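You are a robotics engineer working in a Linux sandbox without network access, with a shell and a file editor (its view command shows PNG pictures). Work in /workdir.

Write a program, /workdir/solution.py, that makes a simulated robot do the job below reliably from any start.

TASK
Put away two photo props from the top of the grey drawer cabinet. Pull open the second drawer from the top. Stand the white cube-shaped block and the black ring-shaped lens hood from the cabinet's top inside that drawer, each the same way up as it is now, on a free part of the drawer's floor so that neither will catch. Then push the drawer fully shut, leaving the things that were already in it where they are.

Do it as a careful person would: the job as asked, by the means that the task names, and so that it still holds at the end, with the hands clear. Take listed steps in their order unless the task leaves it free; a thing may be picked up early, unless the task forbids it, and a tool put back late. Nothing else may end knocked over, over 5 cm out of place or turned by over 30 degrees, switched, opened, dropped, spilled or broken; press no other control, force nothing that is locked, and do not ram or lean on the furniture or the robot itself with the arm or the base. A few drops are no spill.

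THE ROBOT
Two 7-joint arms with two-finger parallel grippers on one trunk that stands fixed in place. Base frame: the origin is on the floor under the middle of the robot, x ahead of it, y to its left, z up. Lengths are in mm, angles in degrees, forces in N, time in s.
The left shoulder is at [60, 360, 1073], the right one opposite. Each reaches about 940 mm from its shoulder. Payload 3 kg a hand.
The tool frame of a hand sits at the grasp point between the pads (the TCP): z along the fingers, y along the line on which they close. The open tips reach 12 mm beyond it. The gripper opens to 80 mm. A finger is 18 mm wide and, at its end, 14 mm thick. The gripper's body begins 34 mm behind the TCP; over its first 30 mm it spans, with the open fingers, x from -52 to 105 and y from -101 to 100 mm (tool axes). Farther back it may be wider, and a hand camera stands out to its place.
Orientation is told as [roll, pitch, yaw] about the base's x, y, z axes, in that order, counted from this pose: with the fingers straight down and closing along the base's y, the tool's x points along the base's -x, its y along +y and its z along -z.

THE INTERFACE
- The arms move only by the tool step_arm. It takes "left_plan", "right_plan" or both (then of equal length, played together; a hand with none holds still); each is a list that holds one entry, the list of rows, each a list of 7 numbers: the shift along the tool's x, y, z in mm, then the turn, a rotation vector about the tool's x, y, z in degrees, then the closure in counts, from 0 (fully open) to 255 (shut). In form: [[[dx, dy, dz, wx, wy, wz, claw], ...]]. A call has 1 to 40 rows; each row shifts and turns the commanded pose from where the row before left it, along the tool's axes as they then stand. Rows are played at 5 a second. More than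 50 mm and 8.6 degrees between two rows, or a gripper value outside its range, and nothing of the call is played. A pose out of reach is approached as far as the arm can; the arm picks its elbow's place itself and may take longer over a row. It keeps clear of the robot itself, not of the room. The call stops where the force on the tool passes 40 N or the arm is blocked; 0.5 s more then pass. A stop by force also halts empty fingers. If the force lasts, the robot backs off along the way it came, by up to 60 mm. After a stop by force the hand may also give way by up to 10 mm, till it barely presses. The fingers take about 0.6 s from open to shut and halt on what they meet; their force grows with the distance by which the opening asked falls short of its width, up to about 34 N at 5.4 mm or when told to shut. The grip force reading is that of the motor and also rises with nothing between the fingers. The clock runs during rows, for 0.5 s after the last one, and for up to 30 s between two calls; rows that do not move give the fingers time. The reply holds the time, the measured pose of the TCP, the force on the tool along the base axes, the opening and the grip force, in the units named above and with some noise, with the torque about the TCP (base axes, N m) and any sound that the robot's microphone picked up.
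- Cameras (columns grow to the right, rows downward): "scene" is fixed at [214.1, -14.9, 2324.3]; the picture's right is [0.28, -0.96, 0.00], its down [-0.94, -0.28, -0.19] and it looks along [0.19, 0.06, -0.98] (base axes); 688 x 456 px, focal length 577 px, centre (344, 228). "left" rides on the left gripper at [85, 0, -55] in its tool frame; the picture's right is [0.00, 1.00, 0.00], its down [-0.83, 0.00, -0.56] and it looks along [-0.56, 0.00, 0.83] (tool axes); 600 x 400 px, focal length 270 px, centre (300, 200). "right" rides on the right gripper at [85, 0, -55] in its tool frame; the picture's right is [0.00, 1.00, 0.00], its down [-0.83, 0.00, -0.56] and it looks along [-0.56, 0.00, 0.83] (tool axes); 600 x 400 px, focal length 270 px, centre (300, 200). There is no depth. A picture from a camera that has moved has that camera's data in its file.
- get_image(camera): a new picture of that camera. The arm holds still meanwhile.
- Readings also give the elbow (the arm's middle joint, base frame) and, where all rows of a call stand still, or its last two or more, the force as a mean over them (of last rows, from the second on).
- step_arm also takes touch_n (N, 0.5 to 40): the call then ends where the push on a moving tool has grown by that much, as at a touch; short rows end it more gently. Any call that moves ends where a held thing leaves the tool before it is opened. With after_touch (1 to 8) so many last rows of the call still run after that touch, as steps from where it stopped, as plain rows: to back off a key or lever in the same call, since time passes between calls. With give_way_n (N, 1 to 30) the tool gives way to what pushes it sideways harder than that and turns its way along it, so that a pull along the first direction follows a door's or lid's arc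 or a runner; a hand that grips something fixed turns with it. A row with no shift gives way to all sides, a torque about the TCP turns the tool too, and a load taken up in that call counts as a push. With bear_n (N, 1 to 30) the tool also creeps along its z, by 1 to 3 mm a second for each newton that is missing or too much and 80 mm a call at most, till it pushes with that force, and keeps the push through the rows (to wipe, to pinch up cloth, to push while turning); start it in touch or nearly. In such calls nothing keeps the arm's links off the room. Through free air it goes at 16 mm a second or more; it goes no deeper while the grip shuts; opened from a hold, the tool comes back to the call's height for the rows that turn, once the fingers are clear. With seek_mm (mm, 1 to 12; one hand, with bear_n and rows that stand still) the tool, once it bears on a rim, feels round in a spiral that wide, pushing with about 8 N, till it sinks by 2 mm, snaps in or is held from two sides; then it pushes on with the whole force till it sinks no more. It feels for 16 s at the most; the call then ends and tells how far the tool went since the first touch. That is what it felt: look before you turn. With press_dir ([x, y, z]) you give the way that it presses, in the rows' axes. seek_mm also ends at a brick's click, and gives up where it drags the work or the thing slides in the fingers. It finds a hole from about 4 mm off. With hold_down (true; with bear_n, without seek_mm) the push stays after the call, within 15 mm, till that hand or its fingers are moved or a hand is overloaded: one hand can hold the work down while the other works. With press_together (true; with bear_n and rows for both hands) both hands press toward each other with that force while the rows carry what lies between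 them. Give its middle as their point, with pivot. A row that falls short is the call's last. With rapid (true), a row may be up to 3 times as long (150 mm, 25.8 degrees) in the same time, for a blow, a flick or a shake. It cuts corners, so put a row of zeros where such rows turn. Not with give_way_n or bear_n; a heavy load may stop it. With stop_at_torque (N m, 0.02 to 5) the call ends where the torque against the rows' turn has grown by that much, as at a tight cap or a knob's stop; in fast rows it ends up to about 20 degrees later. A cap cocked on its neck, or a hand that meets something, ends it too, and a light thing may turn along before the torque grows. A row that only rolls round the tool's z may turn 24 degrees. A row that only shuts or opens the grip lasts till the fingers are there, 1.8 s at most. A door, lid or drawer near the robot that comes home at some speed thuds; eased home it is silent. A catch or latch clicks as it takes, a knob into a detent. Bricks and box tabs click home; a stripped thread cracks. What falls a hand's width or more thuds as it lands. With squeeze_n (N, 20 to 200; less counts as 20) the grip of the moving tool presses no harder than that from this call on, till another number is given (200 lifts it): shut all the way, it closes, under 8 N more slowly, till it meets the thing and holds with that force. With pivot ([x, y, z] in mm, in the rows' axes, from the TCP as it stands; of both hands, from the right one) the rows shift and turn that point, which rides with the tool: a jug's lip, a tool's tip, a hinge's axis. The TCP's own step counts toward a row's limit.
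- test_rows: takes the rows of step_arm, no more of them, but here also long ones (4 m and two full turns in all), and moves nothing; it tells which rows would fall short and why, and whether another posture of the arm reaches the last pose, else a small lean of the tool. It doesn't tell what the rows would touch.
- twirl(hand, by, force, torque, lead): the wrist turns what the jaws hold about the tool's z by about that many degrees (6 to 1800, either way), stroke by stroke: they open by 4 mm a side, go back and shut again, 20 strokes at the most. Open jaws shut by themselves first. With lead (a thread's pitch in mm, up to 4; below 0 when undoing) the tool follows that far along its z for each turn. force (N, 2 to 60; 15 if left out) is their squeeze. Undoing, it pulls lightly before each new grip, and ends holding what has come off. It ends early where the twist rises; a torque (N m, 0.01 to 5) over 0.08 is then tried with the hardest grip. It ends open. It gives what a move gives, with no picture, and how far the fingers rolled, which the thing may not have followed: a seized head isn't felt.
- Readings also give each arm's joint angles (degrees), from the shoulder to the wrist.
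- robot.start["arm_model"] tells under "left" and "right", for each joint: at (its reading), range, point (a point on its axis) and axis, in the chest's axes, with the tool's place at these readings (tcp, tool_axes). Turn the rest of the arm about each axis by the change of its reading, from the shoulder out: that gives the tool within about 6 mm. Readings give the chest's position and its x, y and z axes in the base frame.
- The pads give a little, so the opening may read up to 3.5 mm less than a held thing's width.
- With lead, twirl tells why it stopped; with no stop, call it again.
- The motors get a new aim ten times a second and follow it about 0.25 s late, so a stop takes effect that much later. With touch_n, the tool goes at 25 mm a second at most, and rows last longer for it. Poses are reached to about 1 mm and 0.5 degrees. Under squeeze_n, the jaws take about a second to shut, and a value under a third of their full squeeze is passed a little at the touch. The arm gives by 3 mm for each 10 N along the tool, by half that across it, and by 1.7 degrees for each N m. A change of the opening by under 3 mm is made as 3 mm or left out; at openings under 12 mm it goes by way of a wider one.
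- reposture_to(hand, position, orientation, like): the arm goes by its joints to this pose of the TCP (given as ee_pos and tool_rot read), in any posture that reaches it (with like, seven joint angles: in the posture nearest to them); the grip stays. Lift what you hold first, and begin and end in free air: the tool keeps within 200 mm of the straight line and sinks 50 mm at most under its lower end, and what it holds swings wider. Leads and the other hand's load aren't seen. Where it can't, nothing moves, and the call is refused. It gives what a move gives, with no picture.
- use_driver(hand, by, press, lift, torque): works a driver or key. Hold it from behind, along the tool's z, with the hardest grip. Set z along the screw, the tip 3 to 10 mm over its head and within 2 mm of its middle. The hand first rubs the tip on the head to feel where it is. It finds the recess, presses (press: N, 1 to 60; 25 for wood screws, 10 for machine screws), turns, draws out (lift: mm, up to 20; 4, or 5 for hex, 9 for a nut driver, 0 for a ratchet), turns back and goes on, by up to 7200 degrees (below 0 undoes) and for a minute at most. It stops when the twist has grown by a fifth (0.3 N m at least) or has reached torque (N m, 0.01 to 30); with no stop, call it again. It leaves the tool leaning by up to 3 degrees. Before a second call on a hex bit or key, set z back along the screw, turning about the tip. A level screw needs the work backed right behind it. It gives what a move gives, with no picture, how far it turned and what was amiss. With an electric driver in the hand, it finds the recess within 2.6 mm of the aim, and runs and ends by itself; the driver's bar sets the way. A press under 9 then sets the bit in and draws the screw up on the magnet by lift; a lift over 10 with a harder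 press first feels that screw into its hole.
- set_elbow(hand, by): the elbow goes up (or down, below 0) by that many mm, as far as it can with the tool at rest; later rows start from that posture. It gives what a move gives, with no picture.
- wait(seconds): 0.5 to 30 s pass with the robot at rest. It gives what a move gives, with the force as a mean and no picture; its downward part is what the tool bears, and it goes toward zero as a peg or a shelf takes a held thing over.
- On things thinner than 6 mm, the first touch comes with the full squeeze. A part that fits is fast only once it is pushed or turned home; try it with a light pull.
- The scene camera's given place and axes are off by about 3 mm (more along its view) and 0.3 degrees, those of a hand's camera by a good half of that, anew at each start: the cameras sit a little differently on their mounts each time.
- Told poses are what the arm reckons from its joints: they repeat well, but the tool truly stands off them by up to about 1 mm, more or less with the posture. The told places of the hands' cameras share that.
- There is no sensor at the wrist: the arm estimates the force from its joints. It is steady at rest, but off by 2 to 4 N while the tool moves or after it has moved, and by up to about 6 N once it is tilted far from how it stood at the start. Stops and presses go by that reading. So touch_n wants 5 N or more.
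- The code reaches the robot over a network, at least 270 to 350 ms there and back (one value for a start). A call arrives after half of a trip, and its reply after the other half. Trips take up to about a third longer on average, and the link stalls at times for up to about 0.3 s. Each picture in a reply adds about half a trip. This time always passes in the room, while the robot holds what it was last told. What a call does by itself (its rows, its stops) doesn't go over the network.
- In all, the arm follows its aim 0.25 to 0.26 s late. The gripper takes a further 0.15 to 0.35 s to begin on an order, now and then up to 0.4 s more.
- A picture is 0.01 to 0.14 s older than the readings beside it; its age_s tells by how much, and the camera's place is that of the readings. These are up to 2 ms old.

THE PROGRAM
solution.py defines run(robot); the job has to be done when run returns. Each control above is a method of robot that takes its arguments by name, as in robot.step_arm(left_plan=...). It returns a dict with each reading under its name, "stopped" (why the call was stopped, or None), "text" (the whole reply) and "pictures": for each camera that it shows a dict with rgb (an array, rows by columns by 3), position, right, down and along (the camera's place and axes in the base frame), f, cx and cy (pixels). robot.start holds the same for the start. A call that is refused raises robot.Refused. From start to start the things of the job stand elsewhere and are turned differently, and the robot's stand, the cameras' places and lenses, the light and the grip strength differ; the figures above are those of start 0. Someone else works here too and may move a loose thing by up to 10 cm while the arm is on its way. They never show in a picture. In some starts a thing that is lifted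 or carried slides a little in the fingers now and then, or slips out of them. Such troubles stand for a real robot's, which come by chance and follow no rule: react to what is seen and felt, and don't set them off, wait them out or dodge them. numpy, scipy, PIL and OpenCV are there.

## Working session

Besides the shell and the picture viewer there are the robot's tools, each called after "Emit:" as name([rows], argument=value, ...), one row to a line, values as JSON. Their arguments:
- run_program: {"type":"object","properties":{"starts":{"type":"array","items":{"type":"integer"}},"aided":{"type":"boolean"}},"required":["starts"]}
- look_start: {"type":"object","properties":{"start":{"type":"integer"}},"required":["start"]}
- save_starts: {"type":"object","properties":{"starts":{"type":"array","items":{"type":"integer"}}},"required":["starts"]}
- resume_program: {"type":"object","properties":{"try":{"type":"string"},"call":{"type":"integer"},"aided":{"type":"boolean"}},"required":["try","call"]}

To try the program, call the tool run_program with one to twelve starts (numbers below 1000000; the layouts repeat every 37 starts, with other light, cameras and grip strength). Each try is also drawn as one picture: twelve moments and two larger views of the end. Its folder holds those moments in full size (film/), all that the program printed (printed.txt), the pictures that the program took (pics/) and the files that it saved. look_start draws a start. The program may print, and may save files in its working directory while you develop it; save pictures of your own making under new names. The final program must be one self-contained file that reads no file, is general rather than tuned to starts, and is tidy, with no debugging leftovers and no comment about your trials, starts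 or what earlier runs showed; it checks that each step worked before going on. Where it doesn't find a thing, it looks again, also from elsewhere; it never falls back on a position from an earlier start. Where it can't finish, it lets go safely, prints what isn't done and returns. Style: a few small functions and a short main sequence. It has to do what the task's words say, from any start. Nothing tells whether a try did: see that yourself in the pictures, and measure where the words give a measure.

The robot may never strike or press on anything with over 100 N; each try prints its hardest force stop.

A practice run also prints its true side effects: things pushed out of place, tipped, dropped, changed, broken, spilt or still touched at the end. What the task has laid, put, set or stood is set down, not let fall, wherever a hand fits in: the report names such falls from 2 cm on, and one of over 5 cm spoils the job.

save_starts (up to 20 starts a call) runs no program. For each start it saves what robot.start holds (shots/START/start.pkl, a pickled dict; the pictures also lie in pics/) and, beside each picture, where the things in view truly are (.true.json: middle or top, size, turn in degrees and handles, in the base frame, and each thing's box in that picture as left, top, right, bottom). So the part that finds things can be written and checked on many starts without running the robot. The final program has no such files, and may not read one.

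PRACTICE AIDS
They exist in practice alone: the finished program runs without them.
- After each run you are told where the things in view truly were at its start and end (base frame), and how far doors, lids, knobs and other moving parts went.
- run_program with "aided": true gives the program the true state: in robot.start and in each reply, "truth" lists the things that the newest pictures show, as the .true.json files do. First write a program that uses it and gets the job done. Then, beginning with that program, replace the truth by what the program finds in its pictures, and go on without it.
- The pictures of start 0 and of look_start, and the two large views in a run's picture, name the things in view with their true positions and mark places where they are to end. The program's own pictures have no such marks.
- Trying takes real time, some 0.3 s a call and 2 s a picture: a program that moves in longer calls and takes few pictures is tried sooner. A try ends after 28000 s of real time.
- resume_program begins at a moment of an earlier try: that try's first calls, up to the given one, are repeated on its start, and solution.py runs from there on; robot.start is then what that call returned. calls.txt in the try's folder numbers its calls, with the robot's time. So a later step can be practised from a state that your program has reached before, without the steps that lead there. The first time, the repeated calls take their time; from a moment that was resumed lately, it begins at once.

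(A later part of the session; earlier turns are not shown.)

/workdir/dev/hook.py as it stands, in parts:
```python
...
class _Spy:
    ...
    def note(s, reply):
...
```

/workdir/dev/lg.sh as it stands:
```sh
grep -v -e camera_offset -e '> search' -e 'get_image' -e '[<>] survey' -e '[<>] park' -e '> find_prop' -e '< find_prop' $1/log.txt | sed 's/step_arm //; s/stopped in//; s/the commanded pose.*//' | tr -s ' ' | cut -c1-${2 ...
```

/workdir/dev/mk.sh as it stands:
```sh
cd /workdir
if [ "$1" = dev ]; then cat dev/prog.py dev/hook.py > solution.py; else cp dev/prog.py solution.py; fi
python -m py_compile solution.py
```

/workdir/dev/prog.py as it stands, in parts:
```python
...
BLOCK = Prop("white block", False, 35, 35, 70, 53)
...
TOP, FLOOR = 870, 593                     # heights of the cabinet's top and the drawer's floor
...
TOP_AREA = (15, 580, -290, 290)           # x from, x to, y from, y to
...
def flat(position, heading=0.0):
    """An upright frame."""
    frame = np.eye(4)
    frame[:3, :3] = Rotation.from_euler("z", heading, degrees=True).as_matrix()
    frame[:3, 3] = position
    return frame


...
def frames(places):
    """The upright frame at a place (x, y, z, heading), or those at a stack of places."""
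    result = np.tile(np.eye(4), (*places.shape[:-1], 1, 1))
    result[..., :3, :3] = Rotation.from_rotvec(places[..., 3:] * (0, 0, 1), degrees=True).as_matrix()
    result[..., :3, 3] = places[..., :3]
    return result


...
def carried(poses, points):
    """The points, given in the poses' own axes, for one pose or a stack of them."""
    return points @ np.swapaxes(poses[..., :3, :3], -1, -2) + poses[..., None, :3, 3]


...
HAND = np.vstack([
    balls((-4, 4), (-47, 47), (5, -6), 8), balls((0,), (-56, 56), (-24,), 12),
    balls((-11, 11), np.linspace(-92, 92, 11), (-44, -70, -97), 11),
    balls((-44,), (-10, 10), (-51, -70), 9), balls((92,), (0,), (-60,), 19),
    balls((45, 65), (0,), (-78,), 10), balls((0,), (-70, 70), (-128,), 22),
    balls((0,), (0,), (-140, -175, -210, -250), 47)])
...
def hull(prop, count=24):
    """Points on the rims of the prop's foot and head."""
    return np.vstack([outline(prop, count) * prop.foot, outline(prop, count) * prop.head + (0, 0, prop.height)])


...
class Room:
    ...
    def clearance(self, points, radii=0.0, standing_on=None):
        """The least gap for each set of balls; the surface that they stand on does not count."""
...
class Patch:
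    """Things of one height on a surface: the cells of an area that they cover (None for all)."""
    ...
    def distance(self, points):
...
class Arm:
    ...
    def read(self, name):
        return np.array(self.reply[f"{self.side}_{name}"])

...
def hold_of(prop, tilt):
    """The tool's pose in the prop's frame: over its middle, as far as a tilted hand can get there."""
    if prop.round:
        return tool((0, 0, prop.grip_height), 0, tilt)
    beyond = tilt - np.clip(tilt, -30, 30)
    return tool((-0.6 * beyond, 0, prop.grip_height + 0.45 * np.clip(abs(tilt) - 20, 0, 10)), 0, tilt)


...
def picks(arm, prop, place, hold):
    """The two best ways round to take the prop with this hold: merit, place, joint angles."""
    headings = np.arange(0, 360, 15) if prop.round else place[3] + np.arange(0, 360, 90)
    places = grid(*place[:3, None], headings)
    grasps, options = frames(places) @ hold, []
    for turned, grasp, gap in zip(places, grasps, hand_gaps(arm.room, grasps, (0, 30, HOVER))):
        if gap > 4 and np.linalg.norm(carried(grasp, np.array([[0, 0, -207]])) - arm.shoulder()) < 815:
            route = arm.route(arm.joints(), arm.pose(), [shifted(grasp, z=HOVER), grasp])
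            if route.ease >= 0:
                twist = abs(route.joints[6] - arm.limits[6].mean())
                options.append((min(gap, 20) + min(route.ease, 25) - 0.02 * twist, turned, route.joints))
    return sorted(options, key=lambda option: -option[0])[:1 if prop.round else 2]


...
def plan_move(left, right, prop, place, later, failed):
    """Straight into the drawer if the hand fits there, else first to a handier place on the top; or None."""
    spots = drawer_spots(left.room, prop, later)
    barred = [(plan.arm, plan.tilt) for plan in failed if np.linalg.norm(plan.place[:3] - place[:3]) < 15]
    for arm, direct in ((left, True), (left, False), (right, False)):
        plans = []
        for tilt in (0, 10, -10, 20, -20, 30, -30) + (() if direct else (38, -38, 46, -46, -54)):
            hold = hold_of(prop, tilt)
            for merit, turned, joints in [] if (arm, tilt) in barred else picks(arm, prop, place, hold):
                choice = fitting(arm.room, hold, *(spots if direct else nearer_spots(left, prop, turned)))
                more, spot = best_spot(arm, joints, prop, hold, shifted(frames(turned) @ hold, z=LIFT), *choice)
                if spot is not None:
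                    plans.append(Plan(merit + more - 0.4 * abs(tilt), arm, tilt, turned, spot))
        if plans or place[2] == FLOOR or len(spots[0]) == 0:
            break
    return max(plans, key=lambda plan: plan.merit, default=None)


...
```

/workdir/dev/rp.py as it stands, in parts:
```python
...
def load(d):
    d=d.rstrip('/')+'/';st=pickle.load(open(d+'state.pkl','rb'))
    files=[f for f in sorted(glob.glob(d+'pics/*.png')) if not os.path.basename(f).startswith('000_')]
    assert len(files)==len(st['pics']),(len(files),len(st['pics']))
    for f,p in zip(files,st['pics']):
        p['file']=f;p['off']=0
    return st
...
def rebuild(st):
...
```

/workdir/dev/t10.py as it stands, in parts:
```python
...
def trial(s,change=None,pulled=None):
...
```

```bash
cd /workdir; cat dev/t25.py; python dev/t25.py runs/029_start2011; cat dev/t10.py; sh dev/lg.sh runs/029_start2011 | tail -40
```

```text
import sys;sys.path.insert(0,'dev')
from rp import *
import t10
d=sys.argv[1];s=int(d.split('start')[1])%37
st=load(d)
room,views,places,waiting,P=next(rebuild(st))
cv2.imwrite('/tmp/map.png',picture(room,views))
S=pickle.load(open(f'shots/{s}/start.pkl','rb'))
class Rb:start=S
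L,R=Arm(Rb(),'left',room),Arm(Rb(),'right',room);t10.fake(L);t10.fake(R);R.rest();L.rest()
prop=BLOCK;place=places[prop];print(place)
for arm in (L,R):
  for tilt in (20,-20,30,-30,38,-38,46,-46,-54,-62):
    hold=hold_of(prop,tilt)
    for h in place[3]+np.arange(0,360,90):
        g=flat(place[:3],h)@hold
        gap=hand_gaps(room,g[None],(0,30,HOVER))[0];dist=np.linalg.norm(carried(g,np.array([[0,0,-207]]))-arm.shoulder())
        if dist<830 and gap>-3:
            r=arm.route(arm.joints(),arm.pose(),[shifted(g,z=HOVER),g])
            out=''
            if r.ease>=0:
                t=np.r_[place[:3],h]
                out=best_spot(arm,r.joints,prop,hold,shifted(g,z=LIFT),*fitting(room,hold,*nearer_spots(L,prop,t)))
            print(arm.side,tilt,round(h),'gap %.1f dist %.0f ease %.1f'%(gap,dist,r.ease),r.joints,out)
[ 134.2 -267.9  870.    14.5]
left 30 284 gap 11.8 dist 822 ease -1.0 [ 22.9  68.2 -12.1  32.9  20.   50.8 -18. ] 
left -30 104 gap 32.6 dist 822 ease -0.1 [ 45.3  35.1 -36.3  84.1  40.4  50.7 117.1] 
left 38 284 gap 4.9 dist 793 ease -1.0 [ 23.   71.8 -14.4  29.6  26.8  42.8 -21. ] 
left -38 104 gap 22.9 dist 793 ease -1.0 [  11.6   72.8   22.5   29.6  -15.    42.  -190.9] 
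left 46 284 gap 3.5 dist 767 ease 12.5 [ 25.8  70.  -13.1  45.5  41.1  22.9 -35.8] (np.float64(30.03970938133068), array([255. ,   5. , 870. , 254.5]))
left -46 104 gap 12.6 dist 767 ease -0.6 [ 31.   35.7 -20.   91.1 -59.4   1.4 -80.4] 
left -54 104 gap 3.9 dist 745 ease -2.7 [  42.4   39.5  -35.6   83.2 -109.3   -0.7  -20.1] 
right -54 194 gap 32.2 dist 820 ease -1.0 [ 18.2  71.7   4.3  29.   43.2  47.4 109.2] 
right -62 194 gap 33.6 dist 807 ease -1.0 [ 18.7  85.2  15.5  11.9  38.2  39.8 114.8] 
# offline planner test on saved layouts with maps from a real run
import sys,time,json,pickle,glob;sys.path.insert(0,'dev')
from prog import *
import geo,prog
np.set_printoptions(precision=1,suppress=True,linewidth=200)
d='runs/009_start0/'
st=pickle.load(open(d+'state.pkl','rb'))
P=[geo.load(f) for f in sorted(glob.glob(d+'pics/*_left.png'))]
V=[View(p,st['frame']) for p in P]
r0=Room();r0.frame=st['frame'];r0.pulled=st['pulled']
_,dcov=map_things(V[2:4],r0.drawer_area(),FLOOR,{})
known={e:find_prop(e,V[4:6],TOP_AREA,TOP)[1] for e in (BLOCK,HOOD)}
tdark,tcov=map_things(V[4:6],TOP_AREA,TOP,known);tcov[:30,:30]=0;tdark[:30,:30]=0
EASE=[]
class Rb: pass
def setup(s):
    S=pickle.load(open(f'shots/{s}/start.pkl','rb'))
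    T=sum([json.load(open(f'shots/{s}/pics/000_{c}.true.json'))['things'] for c in ['scene','left','right']],[])
    D=[t for t in T if t['name'].startswith('second')][0];H=D['handles'][0];hd=round(np.degrees(np.arctan2(-D['axis'][1],-D['axis'][0])))
    room=Room();room.frame=flat((H[0],H[1],0),hd);inv=np.linalg.inv(room.frame)
    pl={}
    for prop,key in((BLOCK,'block'),(HOOD,'fifty-five millimetre lens')):
        t=[t for t in T if key in t['name']]
        if t: pl[prop]=np.r_[carried(inv,np.array([t[0]['centre']],float))[0,:2],TOP,(t[0]['yaw']-hd)%90 if not prop.round else 0]
    rb=Rb();rb.start=S
    return room,Arm(rb,'left',room),Arm(rb,'right',room),pl,H
def put(arm,joints):
    pose=arm.room.frame@arm.chain(joints)[0]
    arm.reply=dict(arm.reply);arm.reply[arm.side+'_ee_pos']=pose[:3,3];arm.reply[arm.side+'_joint angles']=joints
    arm.reply[arm.side+'_tool_rot']=Rotation.from_matrix(pose[:3,:3]@np.diag([-1.,1,-1])).as_euler('xyz',degrees=True)
def fake(arm):
    def move(path,**k):
        r=arm.follow(arm.joints(),path)
        if r[1]<0: raise Trouble('ik')
        EASE.append(r[1])
        put(arm,r[0])
    def rep(hand,position,orientation,like):
        g=np.linalg.inv(arm.room.frame)@tool(position,orientation[2])
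        like=np.array(like,float);put(arm,arm.follow(like,line(arm.chain(like)[0],g))[0]);arm.reply['stopped']=None;return arm.reply
    arm.robot=Rb();arm.robot.reposture_to=rep
    arm.move=move;arm.play=lambda path,**k:put(arm,arm.follow(arm.joints(),path)[0]);arm.look=lambda:None
def maps(room,pl,wanted):
    a=room.drawer_area();n=cells(a,0).shape[0]
    cov=np.vstack([dcov,np.zeros((50,dcov.shape[1]),bool)])[:n]
    room.things[FLOOR]=[Patch(a,cov,FLOOR,LOW[FLOOR])]+[Patch(a,footprint(p,x,a),FLOOR,p.height) for p,x in pl.items() if x[2]==FLOOR]
    room.things[TOP]=[Patch(TOP_AREA,tcov,TOP,LOW[TOP]),Patch(TOP_AREA,ndimage.binary_dilation(tdark,iterations=4),TOP,TALL)]+[Patch(TOP_AREA,footprint(p,x,TOP_AREA),TOP,p.height) for p,x in pl.items() if x[2]==TOP and p is not wanted]
def trial(s,change=None,pulled=None):
    room,L,R,pl,H=setup(s);fake(L);fake(R)
    if change: change(pl)
    out=[]
    R.rest();L.rest()
    room.pulled=pulled or (400 if H[0]<500 else min(400,10*int((35+(H[0]-172)*2**.5-297)/10)))
    print(s,H[:2],room.pulled)
    for prop,other in((BLOCK,HOOD),(HOOD,None)):
        if prop not in pl: continue
        for k in range(4):
            maps(room,pl,prop);survey(L,0);t=time.time()
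            plan=plan_move(L,R,prop,pl[prop],other,[])
            if plan is None: L.rest(FAR_REACH);print('   FAR');plan=plan_move(L,R,prop,pl[prop],other,[])
            if plan is None: print('   FAIL',prop.name,round(time.time()-t,1));return False
            hold=hold_of(prop,plan.tilt)
            print('   ',prop.name[:5],plan.arm.side[0],'m %.0f tilt %.0f'%(plan.merit,np.degrees(np.arctan2(hold[0,2],-hold[2,2]))),plan.place[[0,1,3]],plan.spot,'gaps %.0f %.0f %.0f'%(hand_gaps(room,(flat(plan.place[:3],plan.place[3])@hold)[None],[0])[0],room.clearance(carried(frames(plan.spot[None]),hull(prop)),standing_on=plan.spot[2])[0],hand_gaps(room,way_in(plan.spot,hold),[0]).min()),'cpu %.1f'%(time.time()-t))
            A=plan.arm;g=flat(plan.place[:3],plan.place[3])@hold
            A.go(shifted(g,z=HOVER));A.slide(g);A.slide(shifted(g,z=LIFT));A.move(carry_route(A,A.joints(),prop,hold,A.pose(),plan.spot).path);A.slide(way_in(plan.spot,hold)[0]);A.slide(shifted(A.pose(),z=40))
            print('ease %.0f'%min(EASE),'J3 %.0f'%A.joints()[2]);EASE.clear()
            if A is R: R.park()
            pl[prop]=plan.spot.copy()
            if plan.spot[2]==FLOOR: break
        else: print('   FAIL loops');return False
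    return True
if __name__=='__main__':
    for s in map(int,sys.argv[1:]):
        try: trial(s)
        except Exception as e: print('   EXC',repr(e))
 > plan_move left right white block [ 134.2 -267.9 870. 14.5] lens hood ()
 < plan_move None cpu 1.0
 #37 reposture_to l 0 t 90.0 [ -93.2 28.3 1199.5] F [1.0, 1.5, -1.0] gap 79.6 0.0 q [ 81 0 -53 99 0 80 -138] 
 > plan_move left right white block [ 134.2 -267.9 870. 14.5] lens hood ()
 < plan_move None cpu 1.2
 #38 l 1 t 92.3 [ -93.3 28.4 1200.5] F [0.9, 2.5, -0.5] gap 79.6 0.0 q [ 80 0 -53 99 0 81 -138] 
 #39 reposture_to l 0 t 98.5 [-105.7 268.8 1219.7] F [0.2, 2.0, 0.7] gap 79.6 0.0 q [ 47 -44 -20 133 -14 89 78] 
 #40 l 7 t 100.9 [-131. 209.7 943.9] F [0.4, 4.5, -1.5] gap 79.6 0.2 q [ 59 -18 -40 154 3 46 64] 
 #42 l 5 t 104.1 [-134.3 10.3 946.3] F [0.3, 2.8, -0.3] gap 79.6 0.2 q [ 65 19 -39 117 32 57 53] 
 #44 l 9 t 108.2 [ -5.8 99.6 1280.3] F [0.9, 0.0, -2.0] gap 79.6 0.1 q [ 67 -10 -43 97 -16 87 71] 
 #46 l 5 t 110.8 [ -7.2 280. 1281.6] F [-1.4, 0.8, -0.3] gap 79.6 0.1 q [ 59 -44 -31 120 -31 96 76] 
 #48 l 3 t 113.1 [-105.3 269.2 1220.1] F [-0.2, 1.6, -1.5] gap 79.6 0.1 q [ 61 -48 -28 132 -21 92 86] 
 #49 reposture_to l 0 t 115.0 [-105.2 269.3 1220.3] F [-0.5, 4.0, 0.0] gap 79.6 0.0 q [ 56 -47 -26 133 -18 91 83] 
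 < search (0.70,[ 132.3 -267.6 870. 15.2]) cpu 2.0
 < search (0.23,[-227.8 156.7 593. 50.9]) cpu 0.7
 < search (0.76,[142.8 -14. 870. 0. ]) cpu 0.1
 < search (0.22,[-146. -132.1 593. 0. ]) cpu 0.1
 > plan_move left right white block [ 132.3 -267.6 870. 15.2] lens hood ()
 < plan_move None cpu 1.2
 #50 reposture_to l 0 t 125.5 [ -93. 28.5 1200.4] F [-0.1, 2.5, -0.3] gap 79.6 0.0 q [ 80 0 -53 99 0 81 -138] 
 > plan_move left right white block [ 132.3 -267.6 870. 15.2] lens hood ()
 < plan_move None cpu 1.3
 #51 l 1 t 127.8 [ -92.5 27.7 1199.9] F [2.5, 2.8, -0.1] gap 79.6 0.0 q [ 80 0 -53 99 0 80 -138] 
 #52 reposture_to l 0 t 134.0 [-105.9 268.8 1220.2] F [1.4, 2.7, 1.7] gap 79.6 0.0 q [ 47 -44 -20 133 -14 89 78] 
 #53 l 8 t 136.7 [-130.6 69.6 943.6] F [0.2, 1.5, -1.0] gap 79.6 0.1 q [ 59 8 -33 129 25 52 55] 
 #55 l 5 t 139.2 [-133.4 -129.7 945.2] F [2.3, 4.4, 0.2] gap 79.6 0.0 q [ 51 41 -27 81 34 70 60] 
 #57 l 9 t 142.6 [ -5.8 -39.5 1281.1] F [1.5, 0.7, 1.0] gap 79.6 0.1 q [ 52 24 -40 61 7 94 61] 
 #59 l 4 t 144.9 [ -7. 140.2 1280.1] F [1.0, 0.5, -0.5] gap 79.6 0.0 q [ 65 -19 -38 104 -21 87 73] 
 #61 l 4 t 147.2 [-106.3 268.5 1220.9] F [1.0, 1.9, -0.5] gap 79.6 0.1 q [ 59 -47 -27 132 -20 92 85] 
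 #62 reposture_to l 0 t 148.4 [-105.6 268.8 1219.8] F [0.9, 2.2, 1.1] gap 79.6 0.1 q [ 55 -46 -25 133 -18 90 82] 
 < search (0.68,[ 133.5 -267.1 870. 14.7]) cpu 1.9
 < search (0.25,[-204.1 -218.5 593. 87.6]) cpu 0.7
 < search (0.75,[142.7 -12.5 870. 0. ]) cpu 0.1
 < search (0.13,[-311.3 226.7 593. 0. ]) cpu 0.0
 > plan_move left right white block [ 133.5 -267.1 870. 14.7] lens hood ()
 < plan_move None cpu 1.3
 #63 reposture_to l 0 t 158.8 [ -92.7 28.1 1200.2] F [0.0, 0.3, 1.6] gap 79.6 0.1 q [ 81 0 -54 99 0 81 -138] 
 > plan_move left right white block [ 133.5 -267.1 870. 14.7] lens hood ()
 < plan_move None cpu 1.0
 ! stow_props Trouble('the white block cannot be moved there')
```

```bash
cd /workdir; ls runs/029_start2011 runs/029_start2011/pics; cat dev/rp.py | head -60; ls runs | tail -30
```

```text
runs/029_start2011:
calls.txt
film
film.png
log.txt
pics
printed.txt
solution.py
state.pkl

runs/029_start2011/pics:
000_left.json
000_left.png
000_right.json
000_right.png
000_scene.json
000_scene.png
005_left.json
005_left.png
008_left.json
008_left.png
010_left.json
010_left.png
033_left.json
033_left.png
038_left.json
038_left.png
040_left.json
040_left.png
043_left.json
043_left.png
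046_left.json
046_left.png
055_left.json
055_left.png
058_left.json
058_left.png
060_left.json
060_left.png
063_left.json
063_left.png
072_left.json
072_left.png
074_left.json
074_left.png
077_left.json
077_left.png
079_left.json
079_left.png
import sys,time,json,pickle,glob,os;sys.path.insert(0,'/workdir/dev')
from prog import *
import geo,prog
np.set_printoptions(precision=1,suppress=True,linewidth=200)
def load(d):
    d=d.rstrip('/')+'/';st=pickle.load(open(d+'state.pkl','rb'))
    files=[f for f in sorted(glob.glob(d+'pics/*.png')) if not os.path.basename(f).startswith('000_')]
    assert len(files)==len(st['pics']),(len(files),len(st['pics']))
    for f,p in zip(files,st['pics']):
        p['file']=f;p['off']=0
    return st
def view(p,frame=None): return View(geo.load(p['file']),p['frame'] if frame is None else frame)
def truth(p,key='all'):
    out={};inv=np.linalg.inv(p['frame']);yaw=np.degrees(np.arctan2(p['frame'][1,0],p['frame'][0,0]))
    for prop,name in((BLOCK,'square display block'),(HOOD,'fifty-five millimetre lens hood')):
        t=p['all'].get(name)
        if t: out[prop]=np.r_[carried(inv,np.array([t['centre']],float))[0]-(0,0,prop.height/2),0 if prop.round else (t['yaw']-yaw)%90]
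    return out
def surveys(st):
    P=[p for p in st['pics'] if 'survey' in p['by']]
    return [P[i:i+4] for i in range(0,len(P)-3,4)]
def rebuild(st):
    room=Room()
    for P in surveys(st):
        room.frame=P[0]['frame'];room.pulled=P[0]['pulled']
        V=[view(p) for p in P];views={FLOOR:V[:2],TOP:V[2:]}
        places=find_props(room,views)
        waiting=[p for p in PROPS if p not in places or not stands_free(room,p,places[p])]
        note_things(room,views,places,waiting[0] if waiting else None)
        yield room,views,places,waiting,P
def picture(room,views):
    ims=[]
    for lv,area in((FLOOR,room.drawer_area()),(TOP,TOP_AREA)):
        for v in views[lv]:
            im=cv2.cvtColor(np.nan_to_num(np.exp(v.at(cells(area,lv)))-8).clip(0,255).astype(np.uint8),cv2.COLOR_GRAY2BGR)
            for p in room.things[lv]:
                m=p.map==0;e=m&~ndimage.binary_erosion(m)
                im[e]=(0,0,255) if p.top-lv==TALL else (0,255,255) if p.top-lv==LOW[lv] else (0,255,0)
            ims.append(np.pad(im,((0,230-im.shape[0]),(0,2),(0,0))))
    return np.hstack(ims)
if __name__=='__main__':
    rows=[]
    for d in sys.argv[1:]:
        st=load(d)
        for room,views,places,waiting,P in rebuild(st):
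            im=picture(room,views);cv2.putText(im,d[5:],(3,220),0,0.5,(255,255,255));rows.append(im)
    if len(rows)%2: rows.append(rows[0]*0)
    cv2.imwrite('dev/o.png',np.vstack([np.hstack(rows[i:i+2]) for i in range(0,len(rows),2)]))
025_start32
025_start35
026_start32
027_start35
027_start69
027_start72
028_start1002
028_start1004
028_start1025
028_start1026
028_start1027
028_start1028
028_start1029
028_start1030
028_start1032
028_start1033
028_start1034
028_start1035
029_start2002
029_start2007
029_start2011
029_start2013
029_start2016
029_start2018
029_start2019
029_start2022
029_start2023
029_start2026
029_start2029
029_start2034
```

View /tmp/map.png

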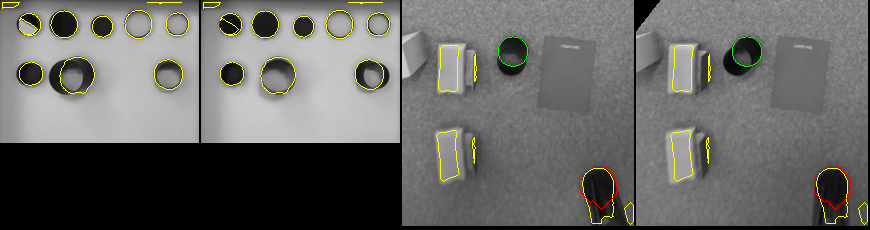

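```bash
cd /workdir; for d in runs/*; do s=${d##*start}; if [ $((s%37)) = 13 ] || [ $((s%37)) = 25 ]; then [ -f $d/state.pkl ] && echo $d $((s%37)); fi; done
python - <<'E'
import json
for c in ['scene','left','right']:
    for t in json.load(open(f'/workdir/shots/13/pics/000_{c}.true.json'))['things']:
        if 'divid' in t['name'] or 'block' in t['name']: print(c,t)
E
sed -e 's/for tilt in (20,-20,30,-30,38,-38,46,-46,-54,-62)/for tilt in [s*a for s in (1,-1) for a in range(30,56,2)]/; s/for arm in (L,R)/for arm in (L,)/' dev/t25.py > dev/t25b.py; python dev/t25b.py runs/029_start2011
```

```text
runs/011_start25 25
runs/012_start25 25
runs/016_start13 13
runs/019_start457 13
runs/020_start457 13
runs/020_start62 25
runs/020_start87 13
runs/021_start124 13
runs/021_start87 13
runs/022_start124 13
runs/022_start802 25
runs/029_start2011 13
runs/029_start2023 25
scene {'name': 'square display block', 'centre': [923.0, 54.0, 905.0], 'size': [70.0, 70.0, 70.0], 'yaw': -119.0, 'tilt': 0, 'foot_top_z': [870.0, 940.0], 'box': [364, 79, 401, 123]}
left {'name': 'square display block', 'centre': [923.0, 54.0, 905.0], 'size': [70.0, 70.0, 70.0], 'yaw': -119.0, 'tilt': 0, 'foot_top_z': [870.0, 940.0], 'box': [99, 265, 152, 319]}
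right {'name': 'square display block', 'centre': [923.0, 54.0, 905.0], 'size': [70.0, 70.0, 70.0], 'yaw': -119.0, 'tilt': 0, 'foot_top_z': [870.0, 940.0], 'box': [411, 259, 480, 302]}
[ 134.2 -267.9  870.    14.5]
left 30 284 gap 11.8 dist 822 ease -1.0 [ 22.9  68.2 -12.1  32.9  20.   50.8 -18. ] 
left 32 284 gap 9.0 dist 814 ease -1.0 [ 19.3  80.9  -8.5   9.9  15.7  57.9 -14.3] 
left 34 284 gap 8.5 dist 807 ease -1.0 [ 19.5  80.3 -11.2  12.1  19.6  53.7 -15.3] 
left 36 284 gap 6.5 dist 800 ease -1.0 [ 21.7  76.1 -14.9  20.8  25.   48.9 -18.1] 
left 38 284 gap 4.9 dist 793 ease -1.0 [ 23.   71.8 -14.4  29.6  26.8  42.8 -21. ] 
left 40 284 gap 3.9 dist 786 ease -0.4 [ 25.6  71.2 -21.   32.6  36.1  40.4 -24.5] 
left 42 284 gap 3.5 dist 780 ease 5.1 [ 26.   73.5 -17.7  38.1  38.7  30.8 -29.6] (np.float64(30.03970938133068), array([255. ,   5. , 870. , 254.5]))
left 44 284 gap 3.5 dist 774 ease 9.4 [ 26.1  71.5 -15.5  42.4  40.   26.6 -32.8] (np.float64(30.03970938133068), array([255. ,   5. , 870. , 254.5]))
left 46 284 gap 3.5 dist 767 ease 12.5 [ 25.8  70.  -13.1  45.5  41.1  22.9 -35.8] (np.float64(30.03970938133068), array([255. ,   5. , 870. , 254.5]))
left 48 284 gap 3.5 dist 761 ease 14.9 [ 25.1  68.9 -10.3  47.9  42.   19.4 -38.9] (np.float64(20.735967926252556), array([255. ,   5. , 870. , 254.5]))
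left 50 284 gap 3.5 dist 756 ease 14.0 [ 24.1  68.   -7.   49.8  42.8  16.  -42.1] (np.float64(1.410742096174431), array([255. ,   5. , 870. , 254.5]))
left 52 284 gap 2.9 dist 750 ease 10.9 [ 22.7  67.7  -3.4  50.8  43.1  12.9 -45.2] (-inf, None)
left 54 284 gap -0.7 dist 745 ease 7.6 [ 20.9  67.3   1.1  52.   43.1   9.6 -48.7] (-inf, None)
left -30 104 gap 32.6 dist 822 ease -0.1 [ 45.3  35.1 -36.3  84.1  40.4  50.7 117.1] 
left -32 104 gap 29.9 dist 814 ease -1.0 [  17.2   79.7    9.9   12.5   -2.9   55.1 -193.1] 
left -34 104 gap 27.3 dist 807 ease -1.0 [  11.8   62.3   14.2   46.1   -6.9   38.8 -191.1] 
left -36 104 gap 24.6 dist 800 ease -0.0 [ 44.8  39.5 -36.4  81.5  49.2  45.  117. ] 
left -38 104 gap 22.9 dist 793 ease -1.0 [  11.6   72.8   22.5   29.6  -15.    42.  -190.9] 
left -40 104 gap 20.2 dist 786 ease -0.1 [   7.7   72.9   32.5   32.9  -26.4   39.2 -187.9] 
left -42 104 gap 17.6 dist 780 ease 3.9 [   4.9   76.5   35.    38.9  -32.2   29.6 -185.6] (np.float64(18.025477506759202), array([255. ,   5. , 870. , 164.5]))
left -44 104 gap 15.3 dist 774 ease 1.6 [   2.4   75.9   37.8   42.8  -37.1   26.1 -183. ] (np.float64(16.239104485378856), array([255. ,   5. , 870. , 164.5]))
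left -46 104 gap 12.6 dist 767 ease -0.6 [ 31.   35.7 -20.   91.1 -59.4   1.4 -80.4] 
left -48 104 gap 10.3 dist 761 ease -2.4 [ 36.   36.4 -27.2  90.4 -69.8  -0.4 -65.5] 
left -50 104 gap 7.8 dist 756 ease -0.6 [ 41.8  55.6 -36.   66.4  74.7  30.5 117.6] 
left -52 104 gap 6.1 dist 750 ease -4.7 [ 42.3  39.6 -36.5  85.1 -95.6  -2.7 -34. ] 
left -54 104 gap 3.9 dist 745 ease -2.7 [  42.4   39.5  -35.6   83.2 -109.3   -0.7  -20.1] 
```

```bash
cd /workdir; cat > dev/t37.py <<'E'
import sys;sys.path.insert(0,'dev')
from rp import *
for d in sys.argv[1:]:
    st=load(d)
    room,views,places,waiting,P=next(rebuild(st))
    place=places[BLOCK];print(d,place)
    for tilt,h in ((42,284),(46,284),(50,284),(-42,104),(-46,104)):
        h=place[3]+round((h-place[3])/90)*90
        g=flat(place[:3],h)@hold_of(BLOCK,tilt)
        pts=carried(g,HAND[:,:3])
        gaps=room.clearance(pts[:,None],HAND[:,3:])
        i=np.argsort(gaps)[:3]
        print(tilt,[(HAND[k].tolist(),pts[k].round().tolist(),round(float(gaps[k]),1)) for k in i])
E
python dev/t37.py runs/029_start2011 runs/022_start124 runs/021_start87; python - <<'E'
import json
for t in json.load(open(f'/workdir/shots/13/pics/000_scene.true.json'))['things']:
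    print(t['name'],t.get('centre'),t.get('size'),t.get('foot_top_z'))
E
```

```text
runs/029_start2011 [ 134.2 -267.9  870.    14.5]
42 [([92.0, 0.0, -60.0, 19.0], [105.0, -156.0, 911.0], 3.5), ([65.0, 0.0, -78.0, 10.0], [107.0, -164.0, 942.0], 27.7), ([11.0, 92.0, -44.0, 11.0], [212.0, -201.0, 953.0], 31.9)]
46 [([92.0, 0.0, -60.0, 19.0], [105.0, -155.0, 903.0], 3.5), ([65.0, 0.0, -78.0, 10.0], [106.0, -161.0, 935.0], 22.0), ([11.0, 92.0, -44.0, 11.0], [211.0, -198.0, 950.0], 29.2)]
50 [([92.0, 0.0, -60.0, 19.0], [105.0, -155.0, 896.0], 3.5), ([65.0, 0.0, -78.0, 10.0], [106.0, -158.0, 928.0], 18.7), ([11.0, 92.0, -44.0, 11.0], [210.0, -194.0, 947.0], 26.4)]
-42 [([-44.0, -10.0, -51.0, 9.0], [125.0, -194.0, 936.0], 17.6), ([-44.0, 10.0, -51.0, 9.0], [106.0, -199.0, 936.0], 26.8), ([-44.0, -10.0, -70.0, 9.0], [122.0, -181.0, 950.0], 31.4)]
-46 [([-44.0, -10.0, -51.0, 9.0], [125.0, -191.0, 931.0], 12.6), ([-44.0, 10.0, -51.0, 9.0], [105.0, -196.0, 931.0], 22.9), ([-44.0, -10.0, -70.0, 9.0], [121.0, -178.0, 944.0], 26.3)]
runs/022_start124 [ 133.5 -265.7  870.    16.1]
42 [([92.0, 0.0, -60.0, 19.0], [101.0, -155.0, 911.0], 3.5), ([65.0, 0.0, -78.0, 10.0], [104.0, -162.0, 942.0], 29.1), ([11.0, 92.0, -44.0, 11.0], [209.0, -197.0, 953.0], 31.9)]
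46 [([92.0, 0.0, -60.0, 19.0], [101.0, -154.0, 903.0], 6.0), ([65.0, 0.0, -78.0, 10.0], [103.0, -159.0, 935.0], 23.6), ([11.0, 92.0, -44.0, 11.0], [208.0, -193.0, 950.0], 29.2)]
50 [([92.0, 0.0, -60.0, 19.0], [101.0, -153.0, 896.0], 6.0), ([65.0, 0.0, -78.0, 10.0], [102.0, -157.0, 928.0], 18.7), ([11.0, 92.0, -44.0, 11.0], [207.0, -189.0, 947.0], 26.4)]
-42 [([-44.0, -10.0, -51.0, 9.0], [123.0, -192.0, 936.0], 17.9), ([-44.0, 10.0, -51.0, 9.0], [103.0, -197.0, 936.0], 27.6), ([-44.0, -10.0, -70.0, 9.0], [119.0, -180.0, 950.0], 31.4)]
-46 [([-44.0, -10.0, -51.0, 9.0], [122.0, -189.0, 931.0], 13.0), ([-44.0, 10.0, -51.0, 9.0], [103.0, -195.0, 931.0], 23.5), ([-44.0, -10.0, -70.0, 9.0], [118.0, -176.0, 944.0], 26.3)]
runs/021_start87 [ 133.9 -266.6  870.    16.7]
42 [([92.0, 0.0, -60.0, 19.0], [101.0, -156.0, 911.0], 8.5), ([65.0, 0.0, -78.0, 10.0], [103.0, -163.0, 942.0], 30.6), ([11.0, 92.0, -44.0, 11.0], [209.0, -197.0, 953.0], 31.9)]
46 [([92.0, 0.0, -60.0, 19.0], [100.0, -155.0, 903.0], 8.5), ([65.0, 0.0, -78.0, 10.0], [102.0, -160.0, 935.0], 25.3), ([11.0, 92.0, -44.0, 11.0], [208.0, -193.0, 950.0], 29.2)]
50 [([92.0, 0.0, -60.0, 19.0], [100.0, -154.0, 896.0], 6.6), ([65.0, 0.0, -78.0, 10.0], [101.0, -158.0, 928.0], 20.7), ([11.0, 92.0, -44.0, 11.0], [207.0, -190.0, 947.0], 26.4)]
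-42 [([-44.0, -10.0, -51.0, 9.0], [122.0, -193.0, 936.0], 18.5), ([-44.0, 10.0, -51.0, 9.0], [103.0, -199.0, 936.0], 29.1), ([-11.0, -92.0, -44.0, 11.0], [209.0, -197.0, 953.0], 31.9)]
-46 [([-44.0, -10.0, -51.0, 9.0], [121.0, -190.0, 931.0], 13.4), ([-44.0, 10.0, -51.0, 9.0], [102.0, -196.0, 931.0], 25.3), ([-44.0, -10.0, -70.0, 9.0], [117.0, -177.0, 944.0], 26.9)]
second gear cabinet drawer [805.0, 310.0, 609.0] None None
square display block [923.0, 54.0, 905.0] [70.0, 70.0, 70.0] [870.0, 940.0]
fifty-five millimetre lens hood [751.0, 238.0, 891.0] [77.0, 73.0, 42.0] [870.0, 912.0]
grey card [697.0, 371.0, 871.0] [130.0, 180.0, 2.0] [870.0, 872.0]
pen [811.0, 600.0, 945.0] [142.0, 12.0, 10.0] [873.0, 1016.0]
pencil [840.0, 588.0, 959.0] [172.0, 8.0, 8.0] [873.0, 1045.0]
pen [804.0, 625.0, 945.0] [142.0, 12.0, 10.0] [873.0, 1016.0]
boxed flash [449.0, 774.0, 1177.0] [90.0, 70.0, 160.0] [1097.0, 1257.0]
pencil [823.0, 649.0, 959.0] [172.0, 8.0, 8.0] [873.0, 1045.0]
pen [859.0, 611.0, 945.0] [142.0, 12.0, 10.0] [873.0, 1016.0]
marker pen [845.0, 629.0, 941.0] [135.0, 20.0, 18.0] [874.0, 1009.0]
pen pot [832.0, 619.0, 919.0] [80.0, 80.0, 98.0] [870.0, 968.0]
```

```bash
cd /workdir; python - <<'E'
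p='dev/prog.py';s=open(p).read()
s=s.replace("if gap > 4 and np.linalg.norm(carried(grasp","if gap > 2 and np.linalg.norm(carried(grasp")
s=s.replace("(() if direct else (38, -38, 46, -46, -54))","(() if direct else (38, -38, 42, -42, 46, -46, -54))")
open(p,'w').write(s)
E
diff dev/prog.py dev/prog_v9.py; grep -l "change" dev/t*.py; nproc
```

```text
614c614
<         if gap > 2 and np.linalg.norm(carried(grasp, np.array([[0, 0, -207]])) - arm.shoulder()) < 815:
---
>         if gap > 4 and np.linalg.norm(carried(grasp, np.array([[0, 0, -207]])) - arm.shoulder()) < 815:
705c705
<         for tilt in (0, 10, -10, 20, -20, 30, -30) + (() if direct else (38, -38, 42, -42, 46, -46, -54)):
---
>         for tilt in (0, 10, -10, 20, -20, 30, -30) + (() if direct else (38, -38, 46, -46, -54)):
dev/t10.py
2
```

```bash
cd /workdir; diff dev/prog.py dev/prog_v9.py; cp dev/prog.py dev/prog_v10.py
(OMP_NUM_THREADS=1 python dev/t10.py $(seq 0 18) > /tmp/a.txt 2>&1 &  OMP_NUM_THREADS=1 python dev/t10.py $(seq 19 36) > /tmp/b.txt 2>&1; wait); cat /tmp/a.txt /tmp/b.txt | grep -n -B1 -E "FAIL|EXC|FAR"; grep -A7 -E "^(13|25) " /tmp/a.txt /tmp/b.txt
```

```text
614c614
<         if gap > 2 and np.linalg.norm(carried(grasp, np.array([[0, 0, -207]])) - arm.shoulder()) < 815:
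---
>         if gap > 4 and np.linalg.norm(carried(grasp, np.array([[0, 0, -207]])) - arm.shoulder()) < 815:
705c705
<         for tilt in (0, 10, -10, 20, -20, 30, -30) + (() if direct else (38, -38, 42, -42, 46, -46, -54)):
---
>         for tilt in (0, 10, -10, 20, -20, 30, -30) + (() if direct else (38, -38, 46, -46, -54)):
169-32 [450.0, 507.0] 400
170:   EXC Trouble('no viewpoint is in reach')
--
183-ease 24 J3 -42
184:   FAR
/tmp/a.txt:13 [641.0, 146.0] 400
/tmp/a.txt-    white l m 33 tilt 46 [ 134.4 -264.5  286. ] [255.  30. 870. 256.] gaps 6 34 14 cpu 1.8
/tmp/a.txt-ease 18 J3 6
/tmp/a.txt-    white l m 152 tilt 0 [255.  30. 256.] [-73.  92. 593.  20.] gaps 37 29 14 cpu 6.9
/tmp/a.txt-ease 27 J3 -46
/tmp/a.txt-    lens  l m 149 tilt 0 [142.8 -12.7 285. ] [-169.   72.  593.   40.] gaps 17 25 13 cpu 4.2
/tmp/a.txt-ease 27 J3 -43
/tmp/a.txt-14 [641.0, 76.0] 400
--
/tmp/b.txt:25 [606.0, 182.0] 350
/tmp/b.txt-    white l m 70 tilt -46 [ 182.4 -253.1  154. ] [155.  30. 870. 184.] gaps 9 94 43 cpu 2.0
/tmp/b.txt-ease 20 J3 -44
/tmp/b.txt-    white l m 96 tilt 20 [155.  30. 364.] [-53.  72. 593.  20.] gaps 31 36 15 cpu 1.9
/tmp/b.txt-ease 3 J3 -31
/tmp/b.txt-    lens  l m 79 tilt 20 [426.4  19.1 330. ] [-143.   42.  593.    0.] gaps 16 13 8 cpu 1.2
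/tmp/b.txt-ease 7 J3 -36
/tmp/b.txt-26 [712.0, 76.0] 400
```

```bash
cd /workdir; cat > dev/t38.py <<'E'
import sys,io,contextlib;sys.path.insert(0,'dev')
from t10 import *
seed=int(sys.argv[1]);rng=np.random.default_rng(seed)
obst=Patch(TOP_AREA,tcov,TOP,40)
t0=time.time();n=bad=0
while time.time()-t0<500:
    s=int(rng.choice([k for k in range(37) if k!=32]));note=[]
    def change(pl):
        if not pl: return
        prop=list(pl)[rng.integers(len(pl))]
        for _ in range(100):
            a=rng.uniform(0,2*np.pi);r=rng.uniform(40,100);q=pl[prop]+(r*np.cos(a),r*np.sin(a),0,0 if prop.round else rng.uniform(-25,25))
            h=carried(frames(q),hull(prop))
            if h[:,0].min()>15 and h[:,0].max()<580 and abs(h[:,1]).max()<295 and obst.distance(h).min()>10 and all(np.linalg.norm(x[:2]-q[:2])>100 for p,x in pl.items() if p is not prop):
                note.append((prop.name,pl[prop].round(),q.round()));pl[prop]=q;return
    buf=io.StringIO()
    with contextlib.redirect_stdout(buf):
        try: ok=trial(s,change)
        except Exception as e: ok=False;print('EXC',repr(e))
    n+=1
    if not ok: bad+=1;print(note,buf.getvalue(),flush=True)
print(n,bad)
E
(OMP_NUM_THREADS=1 python dev/t38.py 1 > /tmp/a.txt 2>&1 &  OMP_NUM_THREADS=1 python dev/t38.py 2 > /tmp/b.txt 2>&1; wait); cat /tmp/a.txt /tmp/b.txt
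```

```text
[('white block', array([  59., -190.,  870.,   22.]), array([ 105., -250.,  870.,   10.]))] 18 [677.0, 111.0] 400
   FAR
   FAIL white block 2.5

[('white block', array([ 51., 113., 870.,  78.]), array([ 68., 190., 870.,  93.]))] 11 [641.0, 76.0] 400
    white l m 152 tilt 0 [ 67.9 189.6 273.3] [-73.  42. 593.   0.] gaps 40 27 15 cpu 8.3
EXC Trouble('ik')

[('lens hood', array([426.,  19., 870.,   0.]), array([497., -21., 870.,   0.]))] 25 [606.0, 182.0] 350
    white l m 70 tilt -46 [ 182.4 -253.1  154. ] [155.  30. 870. 184.] gaps 9 94 43 cpu 2.1
ease 20 J3 -44
    white l m 96 tilt 20 [155.  30. 364.] [-53.  72. 593.  20.] gaps 31 36 15 cpu 1.9
ease 3 J3 -31
   FAR
   FAIL lens hood 1.1

[('lens hood', array([451.,  47., 870.,   0.]), array([512.,  79., 870.,   0.]))] 12 [677.0, 111.0] 400
    white l m 137 tilt 0 [ 58.7 -10.6 320. ] [-73.  92. 593.  20.] gaps 5 29 14 cpu 8.3
ease 20 J3 -33
   FAR
   FAIL lens hood 0.6

[('white block', array([ 134., -264.,  870.,   16.]), array([ 200., -253.,  870.,   10.]))] 13 [641.0, 146.0] 400
   FAR
   FAIL white block 2.2

[('lens hood', array([421.,  14., 870.,   0.]), array([481.,  36., 870.,   0.]))] 35 [677.0, -30.0] 400
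    white l m 150 tilt 10 [186.7 -17.  291. ] [-73.  92. 593.  20.] gaps 39 29 16 cpu 3.4
ease 24 J3 -42
   FAR
   FAIL lens hood 0.8

54 6
[('lens hood', array([420., -17., 870.,   0.]), array([472., -29., 870.,   0.]))] 6 [641.0, 146.0] 400
    white l m 147 tilt 0 [ 52.3 121.6 353. ] [-73.  42. 593.   0.] gaps 40 27 15 cpu 11.3
ease 22 J3 -27
   FAR
   FAIL lens hood 1.1

[('white block', array([  42., -127.,  870.,   75.]), array([  73., -212.,  870.,   77.]))] 3 [747.0, 111.0] 400
   FAR
   FAIL white block 2.3

[('lens hood', array([143., -13., 870.,   0.]), array([185., -21., 870.,   0.]))] 13 [641.0, 146.0] 400
   FAR
   FAIL white block 2.4

[('lens hood', array([414.,  92., 870.,   0.]), array([457.,  58., 870.,   0.]))] 26 [712.0, 76.0] 400
    white l m 136 tilt 30 [243.2 -31.1 340. ] [-61.  42. 593.   0.] gaps 25 34 27 cpu 2.0
ease 14 J3 -39
   FAR
   FAIL lens hood 0.7

56 4
```

```bash
cd /workdir; grep -l "no longer where" runs/*/printed.txt; cat dev/hook.py; cat dev/carry.py | head -30
```

```text
runs/010_start0/printed.txt
runs/011_start12/printed.txt
runs/016_start13/printed.txt
runs/021_start124/printed.txt
runs/021_start41/printed.txt
runs/021_start87/printed.txt
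runs/021_start94/printed.txt


# ---- DEV HOOK
import time as _t, traceback as _tb, pickle as _pk, functools as _ft
np.set_printoptions(precision=1, suppress=True, linewidth=200)
_L = open("log.txt", "w")
_S = {"room": None, "n": 0, "depth": 0, "truth": {}, "t": 0}
def _log(*a):
    print("  " * _S["depth"], *a, file=_L); _L.flush()
def _once(key, *a):
    text = " ".join(map(str, a))
    if _S.get(key) != text: _S[key] = text; _log(text)
def _short(x):
    if isinstance(x, Arm): return x.side
    if isinstance(x, Prop): return x.name
    if isinstance(x, Plan): return "Plan(m=%.1f %s tilt=%.0f place=%s spot=%s)" % (x.merit, x.arm.side, x.tilt, x.place, x.spot)
    if isinstance(x, np.ndarray): return str(x) if x.size <= 8 else ("pose%s" % x[:3, 3] if x.shape == (4, 4) else "arr%s" % (x.shape,))
    if isinstance(x, (float, np.floating)): return "%.2f" % x
    if isinstance(x, (tuple, list)): return "(" + ",".join(map(_short, x)) + ")"
    if isinstance(x, dict) and "rgb" in x: return "pic"
    if isinstance(x, dict): return "{" + ",".join(_short(k) + ":" + _short(v) for k, v in x.items()) + "}"
    if isinstance(x, (int, str, bool, type(None))): return str(x)
    return type(x).__name__
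def _wrap(name):
    if name not in globals(): return
    f = globals()[name]
    @_ft.wraps(f)
    def g(*a, **k):
        _log(">", name, *map(_short, a)); _S["depth"] += 1; t = _t.process_time()
        try:
            r = f(*a, **k)
        except BaseException as e:
            _S["depth"] -= 1; _log("!", name, repr(e)); raise
        _S["depth"] -= 1; _log("<", name, _short(r), "cpu %.1f" % (_t.process_time() - t))
        return r
    globals()[name] = g
for _n in "find_cabinet find_bars search find_prop plan_move pull push work_drawer take carry set_down stow_props find_props look_again survey park take_handle leave_handle run_drawer roll_on_handle check_stowed locate let_go inspect".split():
    _wrap(_n)
class _Spy:
    def __init__(s, r): s._r = r; s.start = r.start; s.Refused = r.Refused; s.note(r.start)
    def note(s, reply):
        T = reply.get("truth")
        if not T: return
        room = _S["room"]
        for t in (T["things"] if isinstance(T, dict) else T):
            _S["truth"][t["name"]] = t
        if room is not None and room.frame[0, 3]:
            inv = np.linalg.inv(room.frame)
            for t in (T["things"] if isinstance(T, dict) else T):
                if "block" in t["name"] or "fifty-five millimetre lens" in t["name"]:
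                    _once(t["name"], "   TRUE", t["name"][:12], carried(inv, np.array([t["centre"]], float))[0], "yaw %.1f" % ((t.get("yaw", 0) - np.degrees(np.arctan2(room.frame[1, 0], room.frame[0, 0]))) % 90), "tilt", t.get("tilt"))
                if t["name"].startswith("second") and "handles" in t:
                    _once("h", "   TRUE handle", carried(inv, np.array(t["handles"], float))[0], "frame yaw %.2f" % np.degrees(np.arctan2(room.frame[1, 0], room.frame[0, 0])))
    def __getattr__(s, name):
        f = getattr(s._r, name)
        def g(**k):
            _S["n"] += 1
            r = f(**k)
            side = "right" if "right_plan" in k or k.get("hand") == "right" or k.get("camera") == "right" else "left"
            opts = {a: b for a, b in k.items() if "plan" not in a and name != "reposture_to" and a != "camera"}
            if side + "_ee_pos" in r and name != "test_rows":
                p = carried(np.linalg.inv(_S["room"].frame), np.array([r[side + "_ee_pos"]]))[0]
                _log("#%d" % _S["n"], name, side[0], len(k.get(side + "_plan", [[]])[0]), opts or "", "t", r["time_s"], p, "F", r[side + "_contact_force"], "gap", r[side + "_finger_gap"], r[side + "_finger_force"], "q", np.rint(r[side + "_joint angles"]).astype(int), r["stopped"] or "", {a: b for a, b in r.items() if "sound" in a or "heard" in a} or "")
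            else:
                _log("#%d" % _S["n"], name, side[0], opts or "", r.get(side + " hand would fall short", "")[:150])
            s.note(r)
            if name == "get_image":
                _S.setdefault("pics", []).append(dict(n=_S["n"], camera=k["camera"], frame=_S["room"].frame.copy(), pulled=_S["room"].pulled, truth=r.get("truth"), all=dict(_S["truth"]), by=[f.name for f in _tb.extract_stack()[-8:-1]]))
            return r
        return g
_Room = Room
class Room(_Room):
    def __init__(s): super().__init__(); _S["room"] = s
_run = run
def run(robot):
    try:
        _run(_Spy(robot))
    except BaseException as e:
        _log(_tb.format_exc()); print("EXC", repr(e)[:300])
    _pk.dump(dict(frame=_S["room"].frame, pulled=_S["room"].pulled, truth=_S["truth"], pics=_S.get("pics"), offsets=_S.get("off")), open("state.pkl", "wb"))
import sys,re
for d in sys.argv[1:]:
    L=open(d+'/log.txt').read().split('\n');out=[]
    for i,l in enumerate(L):
        if '> carry' in l:
            g0=[re.search(r'gap (\S+) (\S+)',x) for x in L[i-8:i]];g0=[g for g in g0 if g][-1]
            tilt=[re.search(r'tilt=(\S+)',x) for x in L[:i] if '> take' in x or '> pick_up' in x][-1].group(1)
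            seg=[]
            for x in L[i+1:]:
                if re.match(r'\s*([<!] set_down|> let_go)',x):break
                seg.append(x)
            lv=593 if ' 593. ' in l else 870;hz=float(l.split('pose[')[1].split(']')[0].split()[2])
            s='%s t%s g%s/%s'%('B' if 'block' in l else 'H',tilt,g0.group(1),g0.group(2))
            for x in seg:
                if 'left the tool' in x: s+=' SLIP(%s)'%re.search(r'row (\d+)',x).group(1)
                elif 'touch_n' in x: s+=' sag%.0f g%s'%(float(re.search(r't \S+ \[(.*?)\]',x).group(1).split()[2])-lv-hz,re.search(r'gap (\S+)',x).group(1))
            out.append(s)
    print(d[5:],' | '.join(out))
```

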